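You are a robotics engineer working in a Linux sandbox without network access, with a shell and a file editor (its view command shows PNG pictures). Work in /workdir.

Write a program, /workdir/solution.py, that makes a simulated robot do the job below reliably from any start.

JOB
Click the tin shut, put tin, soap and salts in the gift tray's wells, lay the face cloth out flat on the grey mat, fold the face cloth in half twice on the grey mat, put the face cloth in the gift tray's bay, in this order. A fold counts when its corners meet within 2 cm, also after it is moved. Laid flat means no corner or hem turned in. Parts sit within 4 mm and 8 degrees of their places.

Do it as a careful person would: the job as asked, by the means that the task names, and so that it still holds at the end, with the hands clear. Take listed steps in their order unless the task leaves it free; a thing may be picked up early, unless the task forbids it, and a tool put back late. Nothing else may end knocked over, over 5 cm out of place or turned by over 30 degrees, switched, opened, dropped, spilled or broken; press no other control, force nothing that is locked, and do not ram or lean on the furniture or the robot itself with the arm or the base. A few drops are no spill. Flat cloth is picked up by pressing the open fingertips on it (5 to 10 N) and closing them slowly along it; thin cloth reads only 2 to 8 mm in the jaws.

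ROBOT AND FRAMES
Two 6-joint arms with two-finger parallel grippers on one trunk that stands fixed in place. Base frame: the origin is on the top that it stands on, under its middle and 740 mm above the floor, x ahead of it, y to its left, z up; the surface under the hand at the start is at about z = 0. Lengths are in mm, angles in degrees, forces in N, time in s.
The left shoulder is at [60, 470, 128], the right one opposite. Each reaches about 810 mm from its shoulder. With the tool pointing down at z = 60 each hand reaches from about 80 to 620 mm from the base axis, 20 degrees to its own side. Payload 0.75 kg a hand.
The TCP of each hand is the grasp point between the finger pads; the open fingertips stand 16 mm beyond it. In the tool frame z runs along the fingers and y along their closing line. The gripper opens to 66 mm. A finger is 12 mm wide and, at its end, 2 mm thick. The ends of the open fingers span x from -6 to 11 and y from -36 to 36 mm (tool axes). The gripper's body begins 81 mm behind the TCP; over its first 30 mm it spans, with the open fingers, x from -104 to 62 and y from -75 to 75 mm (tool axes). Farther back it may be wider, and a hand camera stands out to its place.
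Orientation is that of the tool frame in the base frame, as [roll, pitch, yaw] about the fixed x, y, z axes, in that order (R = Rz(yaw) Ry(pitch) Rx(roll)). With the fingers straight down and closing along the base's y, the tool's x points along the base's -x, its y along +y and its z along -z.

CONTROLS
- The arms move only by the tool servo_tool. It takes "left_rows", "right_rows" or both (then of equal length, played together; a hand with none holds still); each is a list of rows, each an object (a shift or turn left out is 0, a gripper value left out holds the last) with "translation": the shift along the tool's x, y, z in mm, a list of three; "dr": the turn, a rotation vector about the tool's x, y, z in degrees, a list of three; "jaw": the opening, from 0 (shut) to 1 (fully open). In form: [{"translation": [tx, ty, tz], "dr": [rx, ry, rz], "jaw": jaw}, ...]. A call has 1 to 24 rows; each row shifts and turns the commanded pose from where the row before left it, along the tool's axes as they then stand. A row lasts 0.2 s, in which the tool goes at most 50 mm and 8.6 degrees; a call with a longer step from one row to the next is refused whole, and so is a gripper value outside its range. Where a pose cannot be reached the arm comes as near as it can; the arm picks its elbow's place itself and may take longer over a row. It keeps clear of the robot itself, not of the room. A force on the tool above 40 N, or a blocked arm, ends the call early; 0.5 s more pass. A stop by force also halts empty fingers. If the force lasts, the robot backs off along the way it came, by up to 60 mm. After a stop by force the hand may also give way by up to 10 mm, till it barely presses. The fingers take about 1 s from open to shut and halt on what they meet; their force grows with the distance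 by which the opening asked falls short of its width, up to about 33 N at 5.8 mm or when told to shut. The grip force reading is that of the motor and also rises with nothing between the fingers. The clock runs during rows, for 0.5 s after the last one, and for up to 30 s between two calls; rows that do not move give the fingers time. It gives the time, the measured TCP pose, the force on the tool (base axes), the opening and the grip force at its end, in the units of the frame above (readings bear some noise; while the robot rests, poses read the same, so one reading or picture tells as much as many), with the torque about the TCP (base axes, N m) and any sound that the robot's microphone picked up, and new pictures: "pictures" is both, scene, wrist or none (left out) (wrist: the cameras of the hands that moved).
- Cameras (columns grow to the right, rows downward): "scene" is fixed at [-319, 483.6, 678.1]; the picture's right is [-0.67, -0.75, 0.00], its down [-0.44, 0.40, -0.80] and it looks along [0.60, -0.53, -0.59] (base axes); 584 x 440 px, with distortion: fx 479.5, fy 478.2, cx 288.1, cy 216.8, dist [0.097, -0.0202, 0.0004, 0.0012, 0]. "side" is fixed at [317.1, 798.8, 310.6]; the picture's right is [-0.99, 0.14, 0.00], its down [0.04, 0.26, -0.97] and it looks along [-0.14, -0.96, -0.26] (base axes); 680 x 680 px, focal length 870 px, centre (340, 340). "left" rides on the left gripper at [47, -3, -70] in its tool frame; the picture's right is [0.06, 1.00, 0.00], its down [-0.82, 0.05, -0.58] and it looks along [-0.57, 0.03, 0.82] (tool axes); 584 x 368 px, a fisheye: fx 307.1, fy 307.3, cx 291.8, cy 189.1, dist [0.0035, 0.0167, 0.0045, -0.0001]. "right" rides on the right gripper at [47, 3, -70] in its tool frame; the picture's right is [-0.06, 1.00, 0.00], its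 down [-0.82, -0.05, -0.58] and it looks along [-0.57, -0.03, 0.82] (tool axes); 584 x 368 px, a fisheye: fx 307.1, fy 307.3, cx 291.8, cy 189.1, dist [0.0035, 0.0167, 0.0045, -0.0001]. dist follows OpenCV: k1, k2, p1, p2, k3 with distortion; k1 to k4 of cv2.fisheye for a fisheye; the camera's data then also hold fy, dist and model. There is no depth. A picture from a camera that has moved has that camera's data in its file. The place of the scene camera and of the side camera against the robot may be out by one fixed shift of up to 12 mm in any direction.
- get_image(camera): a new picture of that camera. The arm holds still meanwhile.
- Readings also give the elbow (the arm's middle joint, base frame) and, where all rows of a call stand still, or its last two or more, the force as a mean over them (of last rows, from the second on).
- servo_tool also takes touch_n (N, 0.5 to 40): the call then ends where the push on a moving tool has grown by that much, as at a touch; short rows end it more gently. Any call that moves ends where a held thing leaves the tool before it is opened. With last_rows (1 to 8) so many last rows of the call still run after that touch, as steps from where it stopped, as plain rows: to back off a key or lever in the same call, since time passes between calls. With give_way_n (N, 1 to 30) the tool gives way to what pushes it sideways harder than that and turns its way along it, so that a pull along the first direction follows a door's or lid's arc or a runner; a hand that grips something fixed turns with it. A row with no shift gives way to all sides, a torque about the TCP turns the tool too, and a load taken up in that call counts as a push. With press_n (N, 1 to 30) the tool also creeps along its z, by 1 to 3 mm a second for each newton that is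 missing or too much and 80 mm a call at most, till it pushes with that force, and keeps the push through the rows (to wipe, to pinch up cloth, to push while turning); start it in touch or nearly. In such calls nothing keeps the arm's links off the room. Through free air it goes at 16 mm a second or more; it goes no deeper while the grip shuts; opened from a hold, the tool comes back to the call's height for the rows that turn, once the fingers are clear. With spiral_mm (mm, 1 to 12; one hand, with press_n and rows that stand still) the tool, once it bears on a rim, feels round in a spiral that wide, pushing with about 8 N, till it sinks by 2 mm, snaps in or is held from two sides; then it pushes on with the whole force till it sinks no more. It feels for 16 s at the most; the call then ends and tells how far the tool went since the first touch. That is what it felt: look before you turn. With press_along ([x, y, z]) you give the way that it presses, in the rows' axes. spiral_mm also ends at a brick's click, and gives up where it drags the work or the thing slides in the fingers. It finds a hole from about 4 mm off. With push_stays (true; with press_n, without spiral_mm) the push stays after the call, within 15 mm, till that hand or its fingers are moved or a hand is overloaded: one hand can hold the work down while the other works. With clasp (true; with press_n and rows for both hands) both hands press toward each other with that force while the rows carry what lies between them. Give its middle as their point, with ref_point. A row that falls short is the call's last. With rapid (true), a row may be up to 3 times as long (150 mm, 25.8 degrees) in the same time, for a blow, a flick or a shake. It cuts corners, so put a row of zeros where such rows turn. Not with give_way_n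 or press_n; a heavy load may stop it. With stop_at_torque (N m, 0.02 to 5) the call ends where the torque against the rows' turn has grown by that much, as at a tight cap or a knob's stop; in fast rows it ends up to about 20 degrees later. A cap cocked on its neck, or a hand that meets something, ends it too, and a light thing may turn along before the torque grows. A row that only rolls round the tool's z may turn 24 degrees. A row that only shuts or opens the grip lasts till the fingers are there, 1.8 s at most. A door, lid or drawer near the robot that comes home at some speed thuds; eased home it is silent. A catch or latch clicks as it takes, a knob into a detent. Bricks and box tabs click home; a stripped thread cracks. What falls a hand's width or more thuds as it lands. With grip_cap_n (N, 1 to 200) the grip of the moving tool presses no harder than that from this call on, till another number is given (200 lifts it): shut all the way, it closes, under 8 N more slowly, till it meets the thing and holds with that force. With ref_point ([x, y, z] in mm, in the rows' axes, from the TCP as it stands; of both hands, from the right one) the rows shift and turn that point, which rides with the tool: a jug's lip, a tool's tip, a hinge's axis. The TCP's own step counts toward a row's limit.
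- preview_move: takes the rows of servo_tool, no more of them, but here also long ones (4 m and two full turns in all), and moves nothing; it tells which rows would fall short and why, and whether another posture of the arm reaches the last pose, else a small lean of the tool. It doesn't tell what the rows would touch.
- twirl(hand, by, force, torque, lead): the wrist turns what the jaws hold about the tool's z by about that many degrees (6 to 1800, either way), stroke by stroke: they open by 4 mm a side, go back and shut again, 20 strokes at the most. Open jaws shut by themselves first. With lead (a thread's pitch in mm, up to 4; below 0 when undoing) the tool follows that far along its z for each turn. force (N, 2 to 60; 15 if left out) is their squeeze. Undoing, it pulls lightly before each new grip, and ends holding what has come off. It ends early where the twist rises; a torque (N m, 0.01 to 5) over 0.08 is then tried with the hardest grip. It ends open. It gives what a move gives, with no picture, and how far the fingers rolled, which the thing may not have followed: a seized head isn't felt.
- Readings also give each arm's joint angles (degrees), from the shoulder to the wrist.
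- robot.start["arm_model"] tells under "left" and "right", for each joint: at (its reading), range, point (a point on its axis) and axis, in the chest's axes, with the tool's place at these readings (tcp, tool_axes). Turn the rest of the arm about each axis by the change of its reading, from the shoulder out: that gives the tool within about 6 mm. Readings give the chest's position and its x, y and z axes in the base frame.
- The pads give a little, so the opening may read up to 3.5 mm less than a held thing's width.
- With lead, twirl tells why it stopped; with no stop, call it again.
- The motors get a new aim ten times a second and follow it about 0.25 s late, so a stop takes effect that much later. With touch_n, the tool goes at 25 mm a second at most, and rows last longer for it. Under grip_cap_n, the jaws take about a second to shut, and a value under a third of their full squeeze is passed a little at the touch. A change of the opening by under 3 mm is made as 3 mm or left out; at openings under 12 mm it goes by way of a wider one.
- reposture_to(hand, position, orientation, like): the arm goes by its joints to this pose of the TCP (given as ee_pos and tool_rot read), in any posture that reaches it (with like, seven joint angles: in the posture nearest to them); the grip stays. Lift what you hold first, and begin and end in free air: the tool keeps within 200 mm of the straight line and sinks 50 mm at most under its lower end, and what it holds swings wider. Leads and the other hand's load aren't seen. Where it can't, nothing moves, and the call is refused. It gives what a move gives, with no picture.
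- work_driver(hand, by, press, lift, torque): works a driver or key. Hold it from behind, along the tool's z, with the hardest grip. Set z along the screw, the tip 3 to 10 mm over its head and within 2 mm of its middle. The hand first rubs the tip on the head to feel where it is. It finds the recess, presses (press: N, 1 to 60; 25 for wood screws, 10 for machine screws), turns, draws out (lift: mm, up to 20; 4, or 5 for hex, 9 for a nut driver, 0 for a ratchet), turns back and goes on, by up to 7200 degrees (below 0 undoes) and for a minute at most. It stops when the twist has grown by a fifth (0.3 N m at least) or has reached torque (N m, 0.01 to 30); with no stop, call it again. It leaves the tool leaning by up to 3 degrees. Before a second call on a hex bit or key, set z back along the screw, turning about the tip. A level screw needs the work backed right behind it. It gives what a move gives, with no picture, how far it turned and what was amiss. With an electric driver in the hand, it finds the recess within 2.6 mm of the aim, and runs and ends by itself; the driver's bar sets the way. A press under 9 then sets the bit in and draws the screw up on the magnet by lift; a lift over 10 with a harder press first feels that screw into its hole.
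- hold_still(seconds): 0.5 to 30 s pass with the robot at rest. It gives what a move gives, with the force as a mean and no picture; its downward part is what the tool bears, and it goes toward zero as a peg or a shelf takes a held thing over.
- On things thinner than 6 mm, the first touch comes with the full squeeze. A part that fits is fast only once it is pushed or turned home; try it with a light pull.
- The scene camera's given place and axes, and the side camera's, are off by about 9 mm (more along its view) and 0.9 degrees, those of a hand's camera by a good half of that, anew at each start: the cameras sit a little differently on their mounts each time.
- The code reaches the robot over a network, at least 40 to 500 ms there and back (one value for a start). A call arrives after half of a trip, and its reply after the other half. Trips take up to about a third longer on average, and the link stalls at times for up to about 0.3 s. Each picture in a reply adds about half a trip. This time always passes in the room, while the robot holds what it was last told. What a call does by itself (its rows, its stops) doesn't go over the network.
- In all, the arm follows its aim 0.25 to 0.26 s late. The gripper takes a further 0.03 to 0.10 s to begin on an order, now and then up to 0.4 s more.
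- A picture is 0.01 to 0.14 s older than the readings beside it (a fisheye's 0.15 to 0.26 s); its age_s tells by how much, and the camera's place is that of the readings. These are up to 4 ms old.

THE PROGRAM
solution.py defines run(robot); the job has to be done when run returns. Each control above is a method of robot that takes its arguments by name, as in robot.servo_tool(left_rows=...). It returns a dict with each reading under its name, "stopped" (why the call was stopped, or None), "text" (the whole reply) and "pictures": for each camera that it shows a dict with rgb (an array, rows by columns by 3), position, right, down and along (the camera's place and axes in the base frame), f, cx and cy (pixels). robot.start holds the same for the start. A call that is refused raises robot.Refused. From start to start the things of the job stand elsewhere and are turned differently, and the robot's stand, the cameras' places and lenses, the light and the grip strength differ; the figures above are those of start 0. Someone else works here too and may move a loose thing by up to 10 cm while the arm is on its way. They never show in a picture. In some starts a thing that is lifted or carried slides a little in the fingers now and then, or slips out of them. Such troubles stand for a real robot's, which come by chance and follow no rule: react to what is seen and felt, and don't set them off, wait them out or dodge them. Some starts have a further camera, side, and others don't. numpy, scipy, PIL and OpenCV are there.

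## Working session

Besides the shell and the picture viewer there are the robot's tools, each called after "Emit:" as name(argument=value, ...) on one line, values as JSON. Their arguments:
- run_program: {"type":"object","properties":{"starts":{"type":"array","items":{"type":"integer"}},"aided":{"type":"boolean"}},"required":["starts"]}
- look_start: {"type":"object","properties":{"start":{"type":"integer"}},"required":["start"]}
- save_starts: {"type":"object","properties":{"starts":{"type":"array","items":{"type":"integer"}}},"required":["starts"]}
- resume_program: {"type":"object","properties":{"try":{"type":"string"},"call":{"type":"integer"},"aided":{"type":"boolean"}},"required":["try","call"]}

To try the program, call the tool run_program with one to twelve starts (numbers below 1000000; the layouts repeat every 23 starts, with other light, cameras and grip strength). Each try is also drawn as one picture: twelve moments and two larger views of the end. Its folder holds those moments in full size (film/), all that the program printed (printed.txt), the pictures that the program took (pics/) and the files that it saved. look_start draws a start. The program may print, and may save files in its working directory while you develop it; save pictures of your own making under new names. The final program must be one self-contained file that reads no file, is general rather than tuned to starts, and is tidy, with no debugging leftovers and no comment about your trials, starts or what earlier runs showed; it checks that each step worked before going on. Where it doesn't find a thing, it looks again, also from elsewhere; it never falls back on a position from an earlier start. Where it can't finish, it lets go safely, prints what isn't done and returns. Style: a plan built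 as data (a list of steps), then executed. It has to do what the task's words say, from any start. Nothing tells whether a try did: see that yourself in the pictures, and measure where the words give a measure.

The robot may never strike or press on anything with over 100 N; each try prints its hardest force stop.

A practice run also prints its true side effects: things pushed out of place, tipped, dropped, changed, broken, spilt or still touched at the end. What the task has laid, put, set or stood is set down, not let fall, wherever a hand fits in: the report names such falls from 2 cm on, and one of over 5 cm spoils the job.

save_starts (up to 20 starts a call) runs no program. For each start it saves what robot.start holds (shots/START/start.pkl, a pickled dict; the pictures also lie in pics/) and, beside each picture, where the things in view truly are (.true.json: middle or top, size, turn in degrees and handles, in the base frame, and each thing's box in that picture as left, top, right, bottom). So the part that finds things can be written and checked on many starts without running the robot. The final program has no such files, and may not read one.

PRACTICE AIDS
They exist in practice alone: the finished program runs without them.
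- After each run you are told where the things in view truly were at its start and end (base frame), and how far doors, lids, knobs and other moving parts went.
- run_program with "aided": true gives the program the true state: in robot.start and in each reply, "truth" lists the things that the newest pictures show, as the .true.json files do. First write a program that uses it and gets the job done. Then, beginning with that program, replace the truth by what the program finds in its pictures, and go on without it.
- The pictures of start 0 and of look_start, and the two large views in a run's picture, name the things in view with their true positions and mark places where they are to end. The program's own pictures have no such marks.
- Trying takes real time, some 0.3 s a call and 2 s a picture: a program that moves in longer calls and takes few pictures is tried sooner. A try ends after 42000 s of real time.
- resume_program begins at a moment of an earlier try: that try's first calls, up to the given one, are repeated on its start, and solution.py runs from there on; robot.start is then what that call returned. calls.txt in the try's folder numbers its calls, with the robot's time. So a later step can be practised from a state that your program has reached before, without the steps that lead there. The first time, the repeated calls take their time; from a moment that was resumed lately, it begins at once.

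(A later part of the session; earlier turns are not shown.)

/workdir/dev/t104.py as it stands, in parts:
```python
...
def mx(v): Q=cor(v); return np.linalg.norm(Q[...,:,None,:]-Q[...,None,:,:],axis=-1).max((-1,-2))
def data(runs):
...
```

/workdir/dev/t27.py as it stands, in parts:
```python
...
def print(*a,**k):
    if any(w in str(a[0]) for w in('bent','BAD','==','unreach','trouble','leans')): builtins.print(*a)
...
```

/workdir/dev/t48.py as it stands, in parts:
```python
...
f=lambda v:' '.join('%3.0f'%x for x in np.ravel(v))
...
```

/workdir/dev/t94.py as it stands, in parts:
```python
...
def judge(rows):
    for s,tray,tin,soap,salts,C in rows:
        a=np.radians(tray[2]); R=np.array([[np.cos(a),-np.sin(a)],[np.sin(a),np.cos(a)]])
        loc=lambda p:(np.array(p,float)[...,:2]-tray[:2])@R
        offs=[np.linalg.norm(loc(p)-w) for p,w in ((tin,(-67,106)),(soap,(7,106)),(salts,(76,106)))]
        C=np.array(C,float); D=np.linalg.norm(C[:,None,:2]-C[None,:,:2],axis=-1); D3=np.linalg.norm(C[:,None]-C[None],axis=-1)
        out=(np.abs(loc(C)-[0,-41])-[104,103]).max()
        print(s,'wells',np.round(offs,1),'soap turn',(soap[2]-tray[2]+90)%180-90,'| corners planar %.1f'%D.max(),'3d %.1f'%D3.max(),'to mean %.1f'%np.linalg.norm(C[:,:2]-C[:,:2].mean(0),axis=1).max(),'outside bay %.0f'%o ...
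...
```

Emit:
run_program(starts=[429,439,440,441,442,443,444,445,446,447,448,449])

```text
start 429: the program ran to its end; ended at 18 s after 11 calls; force stops 1, the hardest at 40 N; side effects: none; picture: runs/080_start429/film.png
truly, at the start (base frame, mm): scrub tin middle [225.0, 52.0, 23.0], turned 45.0 degrees; soap bar middle [361.0, 55.0, 20.0], turned 37.0 degrees; bath salt tube middle [295.0, 124.0, 37.0], turned 45.0 degrees; tin lid middle [295.0, -15.0, 12.0], turned 45.0 degrees; face cloth middle [323.0, -411.0, 21.0], its own corners [[309.0, -487.0, 7.0], [379.0, -418.0, 3.0], [335.0, -269.0, 3.0], [246.0, -479.0, 4.0]], 34% lying open; grey mat top [185.0, -110.0, 0.0], turned 90.0 degrees; gift tray's bay top [298.0, 50.0, 6.0], turned 45.0 degrees; gift tray middle [269.0, 79.0, 12.0], turned 45.0 degrees; cotton bud pot middle [675.0, -380.0, 48.0], turned -75.0 degrees; jar candle middle [665.0, -500.0, 45.0], turned -100.0 degrees
truly, at the end (base frame, mm): scrub tin middle [225.0, 52.0, 23.0], turned 45.0 degrees; soap bar middle [361.0, 55.0, 20.0], turned 37.0 degrees; bath salt tube middle [295.0, 124.0, 37.0], turned 45.0 degrees; tin lid middle [295.0, -15.0, 12.0], turned 45.0 degrees; face cloth middle [323.0, -411.0, 21.0], its own corners [[309.0, -487.0, 7.0], [379.0, -418.0, 3.0], [335.0, -269.0, 3.0], [246.0, -479.0, 4.0]], 34% lying open; grey mat top [185.0, -110.0, 0.0], turned 90.0 degrees; gift tray's bay top [298.0, 50.0, 6.0], turned 45.0 degrees; gift tray middle [269.0, 79.0, 12.0], turned 45.0 degrees; cotton bud pot middle [675.0, -380.0, 48.0], turned -75.0 degrees; jar candle middle [665.0, -500.0, 45.0], turned -100.0 degrees
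could not find the gift tray and the grey mat: the left arm is held up
not done: find the gift tray and the grey mat; click the tin shut; put the tin in its well; put the soap in its well; put the salts in their well; make room on the mat; lay the face cloth out flat; fold the face cloth in half; fold the face cloth in half again; put the face cloth in the bay; have the gift tray where it stood; have the face cloth still folded

start 439: the program ran to its end; ended at 470 s after 181 calls; force stops 0; side effects: none; picture: runs/080_start439/film.png
truly, at the start (base frame, mm): scrub tin middle [237.0, 244.0, 23.0], turned 31.0 degrees; soap bar middle [369.0, 215.0, 20.0], turned 23.0 degrees; bath salt tube middle [322.0, 298.0, 37.0], turned 31.0 degrees; tin lid middle [289.0, 162.0, 12.0], turned 31.0 degrees; face cloth middle [350.0, -419.0, 20.0], its own corners [[304.0, -480.0, 3.0], [398.0, -448.0, 3.0], [419.0, -292.0, 3.0], [246.0, -448.0, 4.0]], 35% lying open; grey mat top [185.0, -110.0, 0.0], turned 90.0 degrees; gift tray's bay top [307.0, 225.0, 6.0], turned 31.0 degrees; gift tray middle [286.0, 260.0, 12.0], turned 31.0 degrees
truly, at the end (base frame, mm): scrub tin middle [174.0, 316.0, 29.0], turned 26.0 degrees; soap bar middle [238.0, 355.0, 28.0], turned 32.0 degrees; bath salt tube middle [296.0, 390.0, 37.0], turned 30.0 degrees; tin lid middle [174.0, 316.0, 44.0], turned 32.0 degrees; face cloth middle [305.0, 216.0, 19.0], its own corners [[226.0, 238.0, 34.0], [214.0, 250.0, 22.0], [214.0, 239.0, 12.0], [213.0, 230.0, 11.0]], 26% lying open; grey mat top [185.0, -110.0, 0.0], turned 90.0 degrees; gift tray's bay top [307.0, 225.0, 6.0], turned 31.0 degrees; gift tray middle [286.0, 260.0, 12.0], turned 31.0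 degrees; cotton bud pot middle [675.0, -380.0, 48.0], turned -75.0 degrees; jar candle middle [665.0, -500.0, 45.0], turned -100.0 degrees

start 440: the program ran to its end; ended at 394 s after 159 calls; force stops 0; side effects: none; picture: runs/080_start440/film.png
truly, at the start (base frame, mm): scrub tin middle [267.0, 243.0, 23.0], turned -96.0 degrees; soap bar middle [164.0, 155.0, 20.0], turned -104.0 degrees; bath salt tube middle [259.0, 143.0, 37.0], turned -96.0 degrees; tin lid middle [170.0, 250.0, 12.0], turned -96.0 degrees; face cloth middle [283.0, -552.0, 21.0], its own corners [[271.0, -627.0, 5.0], [336.0, -551.0, 3.0], [284.0, -411.0, 3.0], [194.0, -623.0, 4.0]], 34% lying open; grey mat top [185.0, -210.0, 0.0], turned 90.0 degrees; gift tray's bay top [209.0, 198.0, 6.0], turned -96.0 degrees; gift tray middle [250.0, 194.0, 12.0], turned -96.0 degrees; cotton bud pot middle [675.0, -480.0, 48.0], turned -75.0 degrees
truly, at the end (base frame, mm): scrub tin middle [362.0, 251.0, 29.0], turned -100.0 degrees; soap bar middle [355.0, 177.0, 28.0], turned -96.0 degrees; bath salt tube middle [348.0, 108.0, 37.0], turned -96.0 degrees; tin lid middle [362.0, 251.0, 44.0], turned -96.0 degrees; face cloth middle [202.0, 187.0, 19.0], its own corners [[158.0, 266.0, 32.0], [149.0, 270.0, 25.0], [161.0, 272.0, 17.0], [156.0, 258.0, 9.0]], 26% lying open; grey mat top [185.0, -210.0, 0.0], turned 90.0 degrees; gift tray's bay top [209.0, 198.0, 6.0], turned -96.0 degrees; gift tray middle [250.0, 194.0, 12.0], turned -96.0 degrees

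start 441: the program ran to its end; ended at 432 s after 157 calls; force stops 0; side effects: none; picture: runs/080_start441/film.png
truly, at the start (base frame, mm): scrub tin middle [204.0, 263.0, 23.0], turned -86.0 degrees; soap bar middle [118.0, 158.0, 20.0], turned -94.0 degrees; bath salt tube middle [213.0, 163.0, 37.0], turned -86.0 degrees; tin lid middle [108.0, 254.0, 12.0], turned -86.0 degrees; face cloth middle [310.0, -505.0, 20.0], its own corners [[286.0, -575.0, 4.0], [364.0, -515.0, 3.0], [335.0, -363.0, 3.0], [205.0, -560.0, 4.0]], 35% lying open; grey mat top [185.0, -210.0, 0.0], turned 90.0 degrees; gift tray's bay top [155.0, 209.0, 6.0], turned -86.0 degrees; gift tray middle [196.0, 212.0, 12.0], turned -86.0 degrees
truly, at the end (base frame, mm): scrub tin middle [298.0, 287.0, 29.0], turned -88.0 degrees; soap bar middle [302.0, 214.0, 28.0], turned -86.0 degrees; bath salt tube middle [307.0, 144.0, 37.0], turned -86.0 degrees; tin lid middle [298.0, 287.0, 44.0], turned -87.0 degrees; face cloth middle [154.0, 197.0, 18.0], its own corners [[101.0, 266.0, 29.0], [97.0, 279.0, 17.0], [92.0, 270.0, 11.0], [93.0, 255.0, 10.0]], 27% lying open; grey mat top [185.0, -210.0, 0.0], turned 90.0 degrees; gift tray's bay top [155.0, 209.0, 6.0], turned -86.0 degrees; gift tray middle [196.0, 212.0, 12.0], turned -86.0 degrees; cotton bud pot middle [675.0, -480.0, 48.0], turned -75.0 degrees

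start 442: the program ran to its end; ended at 519 s after 198 calls; force stops 0; side effects: none; picture: runs/080_start442/film.png
truly, at the start (base frame, mm): scrub tin middle [288.0, 172.0, 23.0], turned 105.0 degrees; soap bar middle [354.0, 290.0, 20.0], turned 97.0 degrees; bath salt tube middle [261.0, 268.0, 37.0], turned 105.0 degrees; tin lid middle [381.0, 198.0, 12.0], turned 105.0 degrees; face cloth middle [271.0, -333.0, 21.0], its own corners [[260.0, -407.0, 5.0], [327.0, -338.0, 3.0], [285.0, -192.0, 3.0], [179.0, -399.0, 5.0]], 35% lying open; grey mat top [185.0, -60.0, 0.0], turned 90.0 degrees; gift tray's bay top [327.0, 233.0, 6.0], turned 105.0 degrees; gift tray middle [287.0, 223.0, 12.0], turned 105.0 degrees
truly, at the end (base frame, mm): scrub tin middle [202.0, 131.0, 29.0], turned 100.0 degrees; soap bar middle [181.0, 202.0, 28.0], turned 105.0 degrees; bath salt tube middle [165.0, 270.0, 37.0], turned 104.0 degrees; tin lid middle [202.0, 131.0, 44.0], turned 104.0 degrees; face cloth middle [328.0, 224.0, 21.0], its own corners [[256.0, 275.0, 31.0], [252.0, 283.0, 16.0], [255.0, 281.0, 11.0], [266.0, 278.0, 9.0]], 25% lying open; grey mat top [185.0, -60.0, 0.0], turned 90.0 degrees; gift tray's bay top [327.0, 233.0, 6.0], turned 105.0 degrees; gift tray middle [287.0, 223.0, 12.0], turned 105.0 degrees; jar candle middle [665.0, -450.0, 45.0], turned -100.0 degrees; cotton bud pot middle [675.0, -330.0, 48.0], turned -75.0 degrees

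start 443: the program ran to its end; ended at 656 s after 210 calls; force stops 0; side effects: none; picture: runs/080_start443/film.png
truly, at the start (base frame, mm): scrub tin middle [285.0, 184.0, 23.0], turned -173.0 degrees; soap bar middle [176.0, 264.0, 20.0], turned 179.0 degrees; bath salt tube middle [186.0, 169.0, 37.0], turned -173.0 degrees; tin lid middle [270.0, 280.0, 12.0], turned -173.0 degrees; face cloth middle [277.0, -406.0, 22.0], its own corners [[248.0, -476.0, 6.0], [328.0, -418.0, 3.0], [301.0, -267.0, 3.0], [179.0, -457.0, 4.0]], 33% lying open; grey mat top [185.0, -110.0, 0.0], turned 90.0 degrees; gift tray's bay top [229.0, 230.0, 6.0], turned -173.0 degrees; gift tray middle [234.0, 189.0, 12.0], turned -173.0 degrees
truly, at the end (base frame, mm): scrub tin middle [316.0, 91.0, 29.0], turned -178.0 degrees; soap bar middle [242.0, 84.0, 28.0], turned -172.0 degrees; bath salt tube middle [172.0, 74.0, 37.0], turned -173.0 degrees; tin lid middle [316.0, 91.0, 44.0], turned -173.0 degrees; face cloth middle [226.0, 217.0, 19.0], its own corners [[152.0, 270.0, 31.0], [144.0, 273.0, 19.0], [157.0, 281.0, 16.0], [159.0, 270.0, 10.0]], 26% lying open; grey mat top [185.0, -110.0, 0.0], turned 90.0 degrees; gift tray's bay top [229.0, 229.0, 6.0], turned -173.0 degrees; gift tray middle [234.0, 189.0, 12.0], turned -173.0 degrees; cotton bud pot middle [675.0, -380.0, 48.0], turned -75.0 degrees; jar candle middle [665.0, -500.0, 45.0], turned -100.0 degrees

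start 444: the program ran to its end; ended at 417 s after 163 calls; force stops 0; side effects: none; picture: runs/080_start444/film.png
truly, at the start (base frame, mm): scrub tin middle [304.0, 177.0, 23.0], turned -175.0 degrees; soap bar middle [198.0, 263.0, 20.0], turned 177.0 degrees; bath salt tube middle [204.0, 167.0, 37.0], turned -175.0 degrees; tin lid middle [294.0, 274.0, 12.0], turned -175.0 degrees; face cloth middle [316.0, -575.0, 21.0], its own corners [[284.0, -648.0, 5.0], [366.0, -592.0, 3.0], [358.0, -439.0, 3.0], [211.0, -613.0, 5.0]], 34% lying open; grey mat top [185.0, -210.0, 0.0], turned 90.0 degrees; gift tray's bay top [250.0, 226.0, 6.0], turned -175.0 degrees; gift tray middle [253.0, 185.0, 12.0], turned -175.0 degrees
truly, at the end (base frame, mm): scrub tin middle [328.0, 85.0, 29.0], turned -178.0 degrees; soap bar middle [254.0, 80.0, 28.0], turned -175.0 degrees; bath salt tube middle [186.0, 73.0, 37.0], turned -180.0 degrees; tin lid middle [328.0, 85.0, 44.0], turned -174.0 degrees; face cloth middle [247.0, 220.0, 18.0], its own corners [[191.0, 281.0, 31.0], [186.0, 295.0, 25.0], [184.0, 292.0, 19.0], [181.0, 281.0, 13.0]], 26% lying open; grey mat top [185.0, -210.0, 0.0], turned 90.0 degrees; gift tray's bay top [250.0, 226.0, 6.0], turned -175.0 degrees; gift tray middle [253.0, 185.0, 12.0], turned -175.0 degrees; cotton bud pot middle [675.0, -480.0, 48.0], turned -75.0 degrees

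start 445: the program ran to its end; ended at 778 s after 290 calls; force stops 1, the hardest at 67 N; side effects: none; picture: runs/080_start445/film.png
truly, at the start (base frame, mm): scrub tin middle [213.0, 35.0, 23.0], turned 41.0 degrees; soap bar middle [349.0, 29.0, 20.0], turned 33.0 degrees; bath salt tube middle [287.0, 102.0, 37.0], turned 41.0 degrees; tin lid middle [279.0, -37.0, 12.0], turned 41.0 degrees; face cloth middle [294.0, -451.0, 21.0], its own corners [[263.0, -521.0, 5.0], [346.0, -465.0, 3.0], [330.0, -313.0, 3.0], [199.0, -499.0, 6.0]], 34% lying open; grey mat top [185.0, -160.0, 0.0], turned 90.0 degrees; gift tray's bay top [286.0, 28.0, 6.0], turned 41.0 degrees; gift tray middle [259.0, 59.0, 12.0], turned 41.0 degrees
truly, at the end (base frame, mm): scrub tin middle [143.0, 107.0, 29.0], turned 29.0 degrees; soap bar middle [203.0, 153.0, 28.0], turned 39.0 degrees; bath salt tube middle [255.0, 197.0, 37.0], turned 38.0 degrees; tin lid middle [143.0, 107.0, 44.0], turned 31.0 degrees; face cloth middle [297.0, 18.0, 22.0], its own corners [[214.0, 27.0, 9.0], [214.0, 26.0, 38.0], [203.0, 20.0, 29.0], [204.0, 37.0, 25.0]], 26% lying open; grey mat top [185.0, -160.0, 0.0], turned 90.0 degrees; gift tray's bay top [287.0, 34.0, 6.0], turned 39.0 degrees; gift tray middle [261.0, 66.0, 12.0], turned 39.0 degrees; cotton bud pot middle [675.0, -430.0, 48.0], turned -75.0 degrees

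start 446: the program ran to its end; ended at 401 s after 163 calls; force stops 0; side effects: none; picture: runs/080_start446/film.png
truly, at the start (base frame, mm): scrub tin middle [299.0, 244.0, 23.0], turned -136.0 degrees; soap bar middle [163.0, 243.0, 20.0], turned -144.0 degrees; bath salt tube middle [229.0, 173.0, 37.0], turned -136.0 degrees; tin lid middle [230.0, 312.0, 12.0], turned -136.0 degrees; face cloth middle [305.0, -537.0, 21.0], its own corners [[285.0, -610.0, 7.0], [361.0, -547.0, 3.0], [327.0, -397.0, 3.0], [213.0, -598.0, 4.0]], 34% lying open; grey mat top [185.0, -210.0, 0.0], turned 90.0 degrees; gift tray's bay top [226.0, 247.0, 6.0], turned -136.0 degrees; gift tray middle [255.0, 218.0, 12.0], turned -136.0 degrees
truly, at the end (base frame, mm): scrub tin middle [377.0, 189.0, 29.0], turned -141.0 degrees; soap bar middle [324.0, 139.0, 28.0], turned -136.0 degrees; bath salt tube middle [274.0, 90.0, 37.0], turned -135.0 degrees; tin lid middle [377.0, 189.0, 44.0], turned -136.0 degrees; face cloth middle [221.0, 245.0, 18.0], its own corners [[229.0, 332.0, 32.0], [235.0, 344.0, 18.0], [235.0, 342.0, 12.0], [228.0, 330.0, 9.0]], 26% lying open; grey mat top [185.0, -210.0, 0.0], turned 90.0 degrees; gift tray's bay top [226.0, 247.0, 6.0], turned -136.0 degrees; gift tray middle [255.0, 218.0, 12.0], turned -136.0 degrees; cotton bud pot middle [675.0, -480.0, 48.0], turned -75.0 degrees

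start 447: the program ran to its end; ended at 462 s after 169 calls; force stops 0; side effects: none; picture: runs/080_start447/film.png
truly, at the start (base frame, mm): scrub tin middle [221.0, 225.0, 23.0], turned -8.0 degrees; soap bar middle [304.0, 118.0, 20.0], turned -16.0 degrees; bath salt tube middle [320.0, 213.0, 37.0], turned -8.0 degrees; tin lid middle [209.0, 129.0, 12.0], turned -8.0 degrees; face cloth middle [302.0, -391.0, 21.0], its own corners [[282.0, -464.0, 8.0], [356.0, -397.0, 3.0], [315.0, -250.0, 3.0], [216.0, -455.0, 5.0]], 33% lying open; grey mat top [185.0, -110.0, 0.0], turned 90.0 degrees; gift tray's bay top [263.0, 166.0, 6.0], turned -8.0 degrees; gift tray middle [269.0, 206.0, 12.0], turned -8.0 degrees
truly, at the end (base frame, mm): scrub tin middle [218.0, 321.0, 29.0], turned -12.0 degrees; soap bar middle [292.0, 310.0, 28.0], turned -9.0 degrees; bath salt tube middle [360.0, 300.0, 37.0], turned -9.0 degrees; tin lid middle [218.0, 321.0, 44.0], turned -9.0 degrees; face cloth middle [256.0, 161.0, 19.0], its own corners [[215.0, 237.0, 36.0], [212.0, 249.0, 26.0], [215.0, 248.0, 20.0], [216.0, 237.0, 9.0]], 26% lying open; grey mat top [185.0, -110.0, 0.0], turned 90.0 degrees; gift tray's bay top [263.0, 166.0, 6.0], turned -8.0 degrees; gift tray middle [269.0, 206.0, 12.0], turned -8.0 degrees; cotton bud pot middle [675.0, -380.0, 48.0], turned -75.0 degrees; jar candle middle [665.0, -500.0, 45.0], turned -100.0 degrees

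start 448: the program ran to its end; ended at 436 s after 170 calls; force stops 0; side effects: none; picture: runs/080_start448/film.png
truly, at the start (base frame, mm): scrub tin middle [231.0, 211.0, 23.0], turned -39.0 degrees; soap bar middle [249.0, 76.0, 20.0], turned -47.0 degrees; bath salt tube middle [311.0, 150.0, 37.0], turned -39.0 degrees; tin lid middle [172.0, 134.0, 12.0], turned -39.0 degrees; face cloth middle [285.0, -480.0, 23.0], its own corners [[284.0, -554.0, 6.0], [335.0, -471.0, 3.0], [251.0, -342.0, 3.0], [225.0, -563.0, 4.0]], 31% lying open; grey mat top [185.0, -210.0, 0.0], turned 90.0 degrees; gift tray's bay top [237.0, 138.0, 6.0], turned -39.0 degrees; gift tray middle [263.0, 170.0, 12.0], turned -39.0 degrees
truly, at the end (base frame, mm): scrub tin middle [276.0, 295.0, 29.0], turned -42.0 degrees; soap bar middle [333.0, 248.0, 28.0], turned -38.0 degrees; bath salt tube middle [388.0, 206.0, 37.0], turned -38.0 degrees; tin lid middle [276.0, 295.0, 44.0], turned -38.0 degrees; face cloth middle [232.0, 136.0, 18.0], its own corners [[237.0, 210.0, 34.0], [237.0, 231.0, 27.0], [236.0, 232.0, 19.0], [217.0, 230.0, 17.0]], 27% lying open; grey mat top [185.0, -210.0, 0.0], turned 90.0 degrees; gift tray's bay top [237.0, 138.0, 6.0], turned -39.0 degrees; gift tray middle [263.0, 170.0, 12.0], turned -39.0 degrees

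start 449: the program ran to its end; ended at 444 s after 156 calls; force stops 0; side effects: none; picture: runs/080_start449/film.png
truly, at the start (base frame, mm): scrub tin middle [222.0, 262.0, 23.0], turned -76.0 degrees; soap bar middle [156.0, 144.0, 20.0], turned -84.0 degrees; bath salt tube middle [249.0, 166.0, 37.0], turned -76.0 degrees; tin lid middle [129.0, 236.0, 12.0], turned -76.0 degrees; face cloth middle [309.0, -542.0, 23.0], its own corners [[299.0, -617.0, 5.0], [358.0, -537.0, 3.0], [291.0, -402.0, 3.0], [230.0, -619.0, 4.0]], 32% lying open; grey mat top [185.0, -210.0, 0.0], turned 90.0 degrees; gift tray's bay top [183.0, 201.0, 6.0], turned -76.0 degrees; gift tray middle [223.0, 211.0, 12.0], turned -76.0 degrees; cotton bud pot middle [675.0, -480.0, 48.0], turned -75.0 degrees; jar candle middle [665.0, -600.0, 45.0], turned -100.0 degrees
truly, at the end (base frame, mm): scrub tin middle [309.0, 303.0, 29.0], turned -79.0 degrees; soap bar middle [326.0, 231.0, 28.0], turned -76.0 degrees; bath salt tube middle [345.0, 164.0, 37.0], turned -76.0 degrees; tin lid middle [309.0, 303.0, 44.0], turned -75.0 degrees; face cloth middle [187.0, 197.0, 20.0], its own corners [[120.0, 249.0, 31.0], [111.0, 257.0, 25.0], [110.0, 243.0, 17.0], [115.0, 234.0, 13.0]], 26% lying open; grey mat top [185.0, -210.0, 0.0], turned 90.0 degrees; gift tray's bay top [183.0, 201.0, 6.0], turned -75.0 degrees; gift tray middle [223.0, 211.0, 12.0], turned -75.0 degrees; cotton bud pot middle [675.0, -480.0, 48.0], turned -75.0 degrees
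```

```bash
cd /workdir; cat > tmp/r80.py <<'E'
R=[
(439,(286,260,31),(174,316),(238,355,32),(296,390),[[226,238,34],[214,250,22],[214,239,12],[213,230,11]],(305,216)),
(440,(250,194,-96),(362,251),(355,177,-96),(348,108),[[158,266,32],[149,270,25],[161,272,17],[156,258,9]],(202,187)),
(441,(196,212,-86),(298,287),(302,214,-86),(307,144),[[101,266,29],[97,279,17],[92,270,11],[93,255,10]],(154,197)),
(442,(287,223,105),(202,131),(181,202,105),(165,270),[[256,275,31],[252,283,16],[255,281,11],[266,278,9]],(328,224)),
(443,(234,189,-173),(316,91),(242,84,-172),(172,74),[[152,270,31],[144,273,19],[157,281,16],[159,270,10]],(226,217)),
(444,(253,185,-175),(328,85),(254,80,-175),(186,73),[[191,281,31],[186,295,25],[184,292,19],[181,281,13]],(247,220)),
(445,(261,66,39),(143,107),(203,153,39),(255,197),[[214,27,9],[214,26,38],[203,20,29],[204,37,25]],(297,18)),
(446,(255,218,-136),(377,189),(324,139,-136),(274,90),[[229,332,32],[235,344,18],[235,342,12],[228,330,9]],(221,245)),
(447,(269,206,-8),(218,321),(292,310,-9),(360,300),[[215,237,36],[212,249,26],[215,248,20],[216,237,9]],(256,161)),
(448,(263,170,-39),(276,295),(333,248,-38),(388,206),[[237,210,34],[237,231,27],[236,232,19],[217,230,17]],(232,136)),
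(449,(223,211,-75),(309,303),(326,231,-76),(345,164),[[120,249,31],[111,257,25],[110,243,17],[115,234,13]],(187,197)),
]
E
cat > dev/addrun.py <<'E'
import sys,numpy as np
run=int(sys.argv[1]); exec(open('/workdir/tmp/r%d.py'%run).read())
exec(open('/workdir/dev/t94.py').read().split('if __name__')[0]); judge([r[:6] for r in R])
s=open('/workdir/dev/ends.py').read()
if 'ENDS[%d]'%run not in s: open('/workdir/dev/ends.py','a').write('\nENDS[%d]=%r\n'%(run,{r[0]:(r[6],r[5]) for r in R}))
exec(open('/workdir/dev/t104.py').read().split('if __name__')[0])
for r,v in zip(R,data([run])[1]): print(r[0],'p t A B',f(v),'%.1f'%mx(v))
E
python3 dev/addrun.py 80; cat runs/080_start429/calls.txt; for s in 439 440 441 442 443 444 445 446 447 448 449; do echo $s $(cat runs/080_start$s/printed.txt); done
```

```text
439 wells [0.4 0.8 0.6] soap turn 1 | corners planar 20.0 3d 27.6 to mean 11.1 outside bay -26
440 wells [1.5 1.1 0.8] soap turn 0 | corners planar 14.9 3d 24.4 to mean 8.5 outside bay -36
441 wells [1.2 1.6 0.4] soap turn 0 | corners planar 24.3 3d 25.3 to mean 12.8 outside bay -30
442 wells [0.2 1.8 1. ] soap turn 0 | corners planar 14.9 3d 24.4 to mean 8.8 outside bay -37
443 wells [2.8 2.3 0.7] soap turn 1 | corners planar 15.3 3d 22.1 to mean 9.0 outside bay -25
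444 wells [1.  1.7 0.6] soap turn 0 | corners planar 14.9 3d 20.6 to mean 8.3 outside bay -29
445 wells [1.1 3.3 1.8] soap turn 0 | corners planar 17.0 3d 29.0 to mean 10.6 outside bay -30
446 wells [0.7 2.2 1. ] soap turn 0 | corners planar 15.7 3d 23.2 to mean 7.9 outside bay -31
447 wells [0.9 1.3 1.1] soap turn -1 | corners planar 12.6 3d 27.0 to mean 6.7 outside bay -27
448 wells [1.7 2.1 1.6] soap turn 1 | corners planar 28.3 3d 33.0 to mean 16.6 outside bay -30
449 wells [1.  1.4 1. ] soap turn -1 | corners planar 23.3 3d 26.2 to mean 11.8 outside bay -31
439 p t A B   5  10 -16   4   7   5 20.0
440 p t A B   2  -6  -2  10  15   1 14.9
441 p t A B  11   6 -13   5  15  -2 24.3
442 p t A B   0  -7  -8   3   4 -11 14.9
443 p t A B  -3 -10  -4   8  11  -1 15.3
444 p t A B   2   6 -14   6  11   3 14.9
445 p t A B  -8   7   1   1 -13 -11 17.0
446 p t A B   2  -1 -12   6  13  -5 15.7
447 p t A B  -0  -2 -10   7  10  -4 12.6
448 p t A B  -0  15 -15  15  15  12 28.3
449 p t A B  14   6 -10   7  10  -3 23.3
1 1.5 s servo_tool
2 2.6 s servo_tool
3 4.5 s servo_tool
4 5.8 s servo_tool
5 7.3 s servo_tool
6 8.7 s servo_tool
7 9.9 s servo_tool
8 11.3 s servo_tool
9 13.0 s servo_tool
10 14.8 s servo_tool
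11 18.1 s servo_tool
439
440
441
442
443
444
445
446
447
448
449
```

View /workdir/runs/080_start429/film.png

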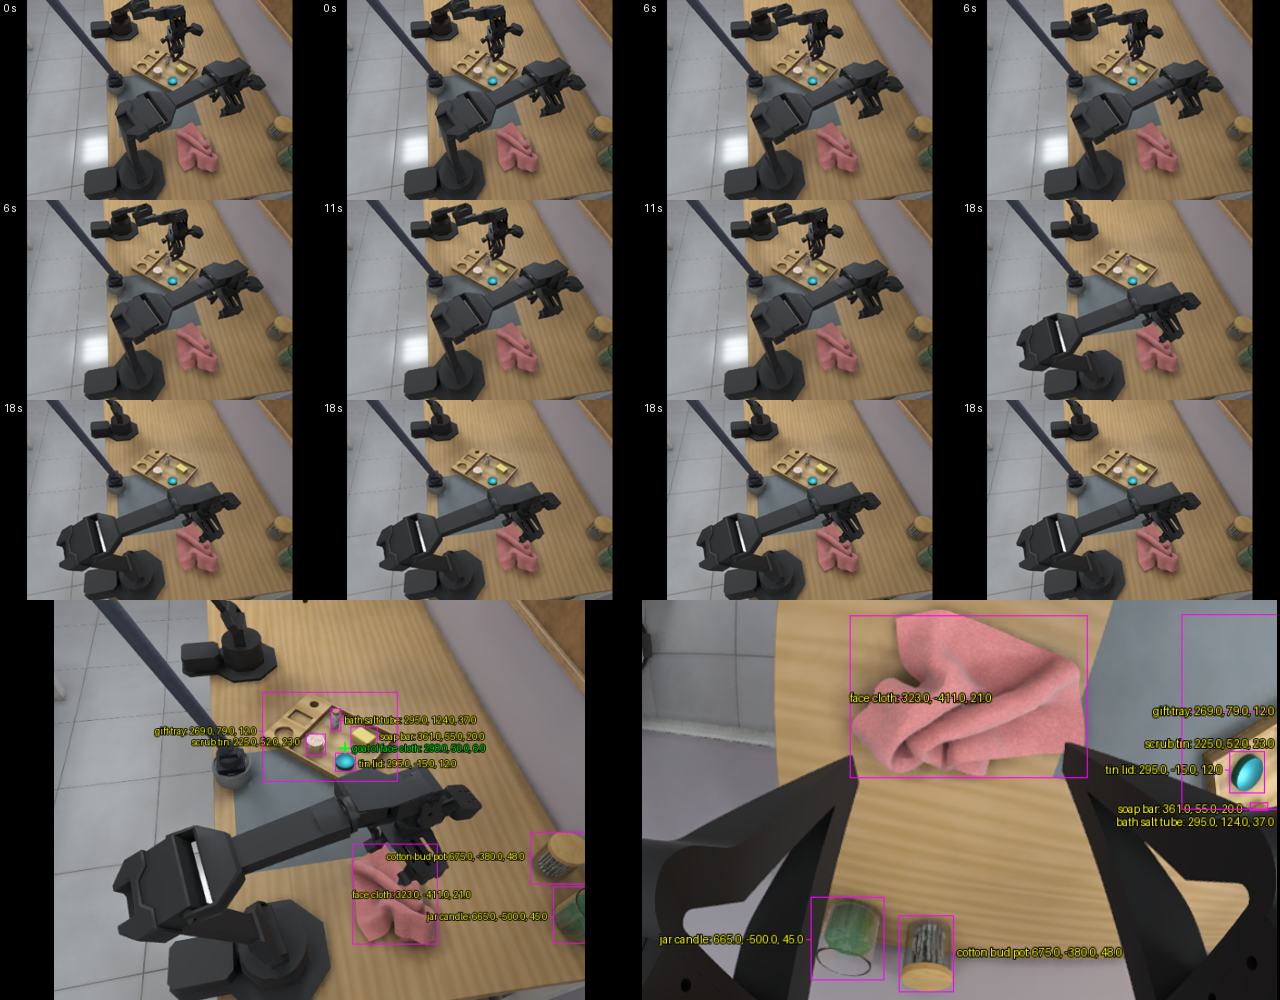

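```bash
cd /workdir; sed -n '/wiped/,$p' runs/076_start403/trace.txt | grep -E '^#|^!' | cut -c1-130; ls runs/080_start441/pics | grep png | tail -16; tail -25 runs/080_start441/calls.txt | tr '\n' ';'
```

```text
!  wiped 33,21,21 44,20,16 44,22,10 39,10,5 <4:13 al[-7  4  4 -1] ac[ 3  2  4 -8] z[21 16 10  5] top41>
#136 t348.9 w473 R [ 219.4 -131.   230.3] F[2. 5. 2.] g65.5/0 ['right'] 
#137 t351.6 w476 R [ 219.7 -131.6  230.5] F[2. 6. 2.] g0.0/24 ['right'] 
!  square [141. 139. 146. 137.] 4.2
#138 t354.0 w478 L [145.4 213.6 199. ] F[-2.  5. -2.] g65.9/0 ['left'] 
#139 t359.8 w482 R [ 266.1 -362.8  237.6] F[5. 2. 3.] g0.0/24  
#140 t361.8 w483 R [ 275.3 -424.2  236.7] F[-4. -1. -5.] g0.0/24  
#141 t366.9 w487 L [171.9 -55.2  76.4] F[ 1. -2.  2.] g65.9/0 ['left'] 
!  stack [ 176.  -59.    0. -107.   12.   -4.] [-3.8  0.1] -10,8,21 0,3,16 1,5,10 -8,-5,5
#142 t368.2 w489 L [169.2 -54.7  39.9] F[ 1. -2.  4.] g65.9/0  
#143 t369.1 w492 L [168.6 -56.1  31. ] F[ 1. -2.  2.] g65.9/0  
#144 t373.8 w523 L [172.7 -60.   25.3] F[-0.  6. 14.] g9.8/33  
!  took 9.8 [ 5. -5.  8.] <4:13 al[-4  6  4 -6] ac[ 6  0 -6  0] z[45 44 31 14] top45>
#145 t377.5 w547 L [148.1 -14.1 209.8] F[ 0. -1. -5.] g9.0/29  
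!  hang 9.0 <4:13 al[-4  5  4 -4] ac[ 5  0 -5  0] z[230 230 218 199] top230> [258. 160. 223. -74.  13.   3.] [144. 229.  19. -74. 
#146 t380.2 w562 L [254.5 163.6 241.1] F[ 3. -9.  4.] g8.6/29  
#147 t384.6 w595 L [143.9 225.9  39.7] F[ 2. -7.  1.] g8.6/28  
!  laid 8.6 <4:14 al[ 0  4  1 -6] ac[ 5 -3 -7  5] z[59 57 44 28] top60>
#148 t386.9 w611 L [142.8 226.9  39. ] F[ 2. -5. -1.] g65.9/0  
#149 t388.1 w618 L [142.1 232.7  83.1] F[ 0.  0. -5.] g65.9/0  
!  free <4:19 al[  1   6   6 -13] ac[ 0 -4  4  0] z[26 18 10  9] top42>
#150 t393.6 w624 L [185.3 204.6 212.2] F[ 0. -0. -4.] g65.9/0  
#151 t394.8 w626 L [186.9 202.9 217.6] F[-0. -1. -4.] g65.9/0 ['left'] 
#152 t397.5 w628 L [187.3 202.9 219.6] F[-1.  1. -3.] g0.0/26 ['left'] 
!  bay <4:19 al[  1   6   6 -13] ac[ 0 -4  4  0] z[26 18 10  9] top42> [ 12. -10.]
!  square [145. 132. 139. 138.] 4.7
#153 t398.7 w629 R [ 275.  -425.4  238.1] F[6. 2. 4.] g0.0/24  
#154 t402.6 w632 L [266.3 423.8 233.8] F[-5.  0. -4.] g0.0/26  
149_left.png
149_right.png
154_left.png
154_right.png
156_right.png
158_right.png
160_right.png
165_right.png
170_right.png
173_right.png
174_right.png
176_right.png
177_left.png
180_left.png
192_left.png
193_left.png
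133 359.5 s servo_tool;134 361.7 s servo_tool;135 365.0 s servo_tool;136 367.8 s servo_tool;137 370.4 s servo_tool;138 372.5 s servo_tool;139 375.5 s servo_tool;140 378.4 s servo_tool;141 380.9 s servo_tool;142 386.8 s servo_tool;143 389.0 s servo_tool;144 393.6 s servo_tool;145 395.1 s servo_tool;146 396.1 s servo_tool;147 400.5 s servo_tool;148 404.3 s servo_tool;149 407.7 s servo_tool;150 412.5 s servo_tool;151 414.9 s servo_tool;152 416.3 s servo_tool;153 421.9 s servo_tool;154 423.3 s servo_tool;155 426.2 s servo_tool;156 427.6 s servo_tool;157 431.6 s servo_tool;
```

```bash
cd /workdir; python3 - <<'E'
import glob,cv2,numpy as np
rows=[]
for s in (441,448,449,439):
    L=sorted(glob.glob('runs/080_start%d/pics/*_left.png'%s)); R=sorted(glob.glob('runs/080_start%d/pics/*_right.png'%s))
    ims=[cv2.imread(p) for p in (R[-3],R[-2],L[-3])]
    im=np.hstack(ims); cv2.putText(im,str(s),(5,25),0,0.8,(255,255,255),2); rows.append(im)
cv2.imwrite('tmp/m80.png',cv2.resize(np.vstack(rows),None,fx=0.85,fy=0.85,interpolation=cv2.INTER_AREA))
E
```

```text
(no output)
```

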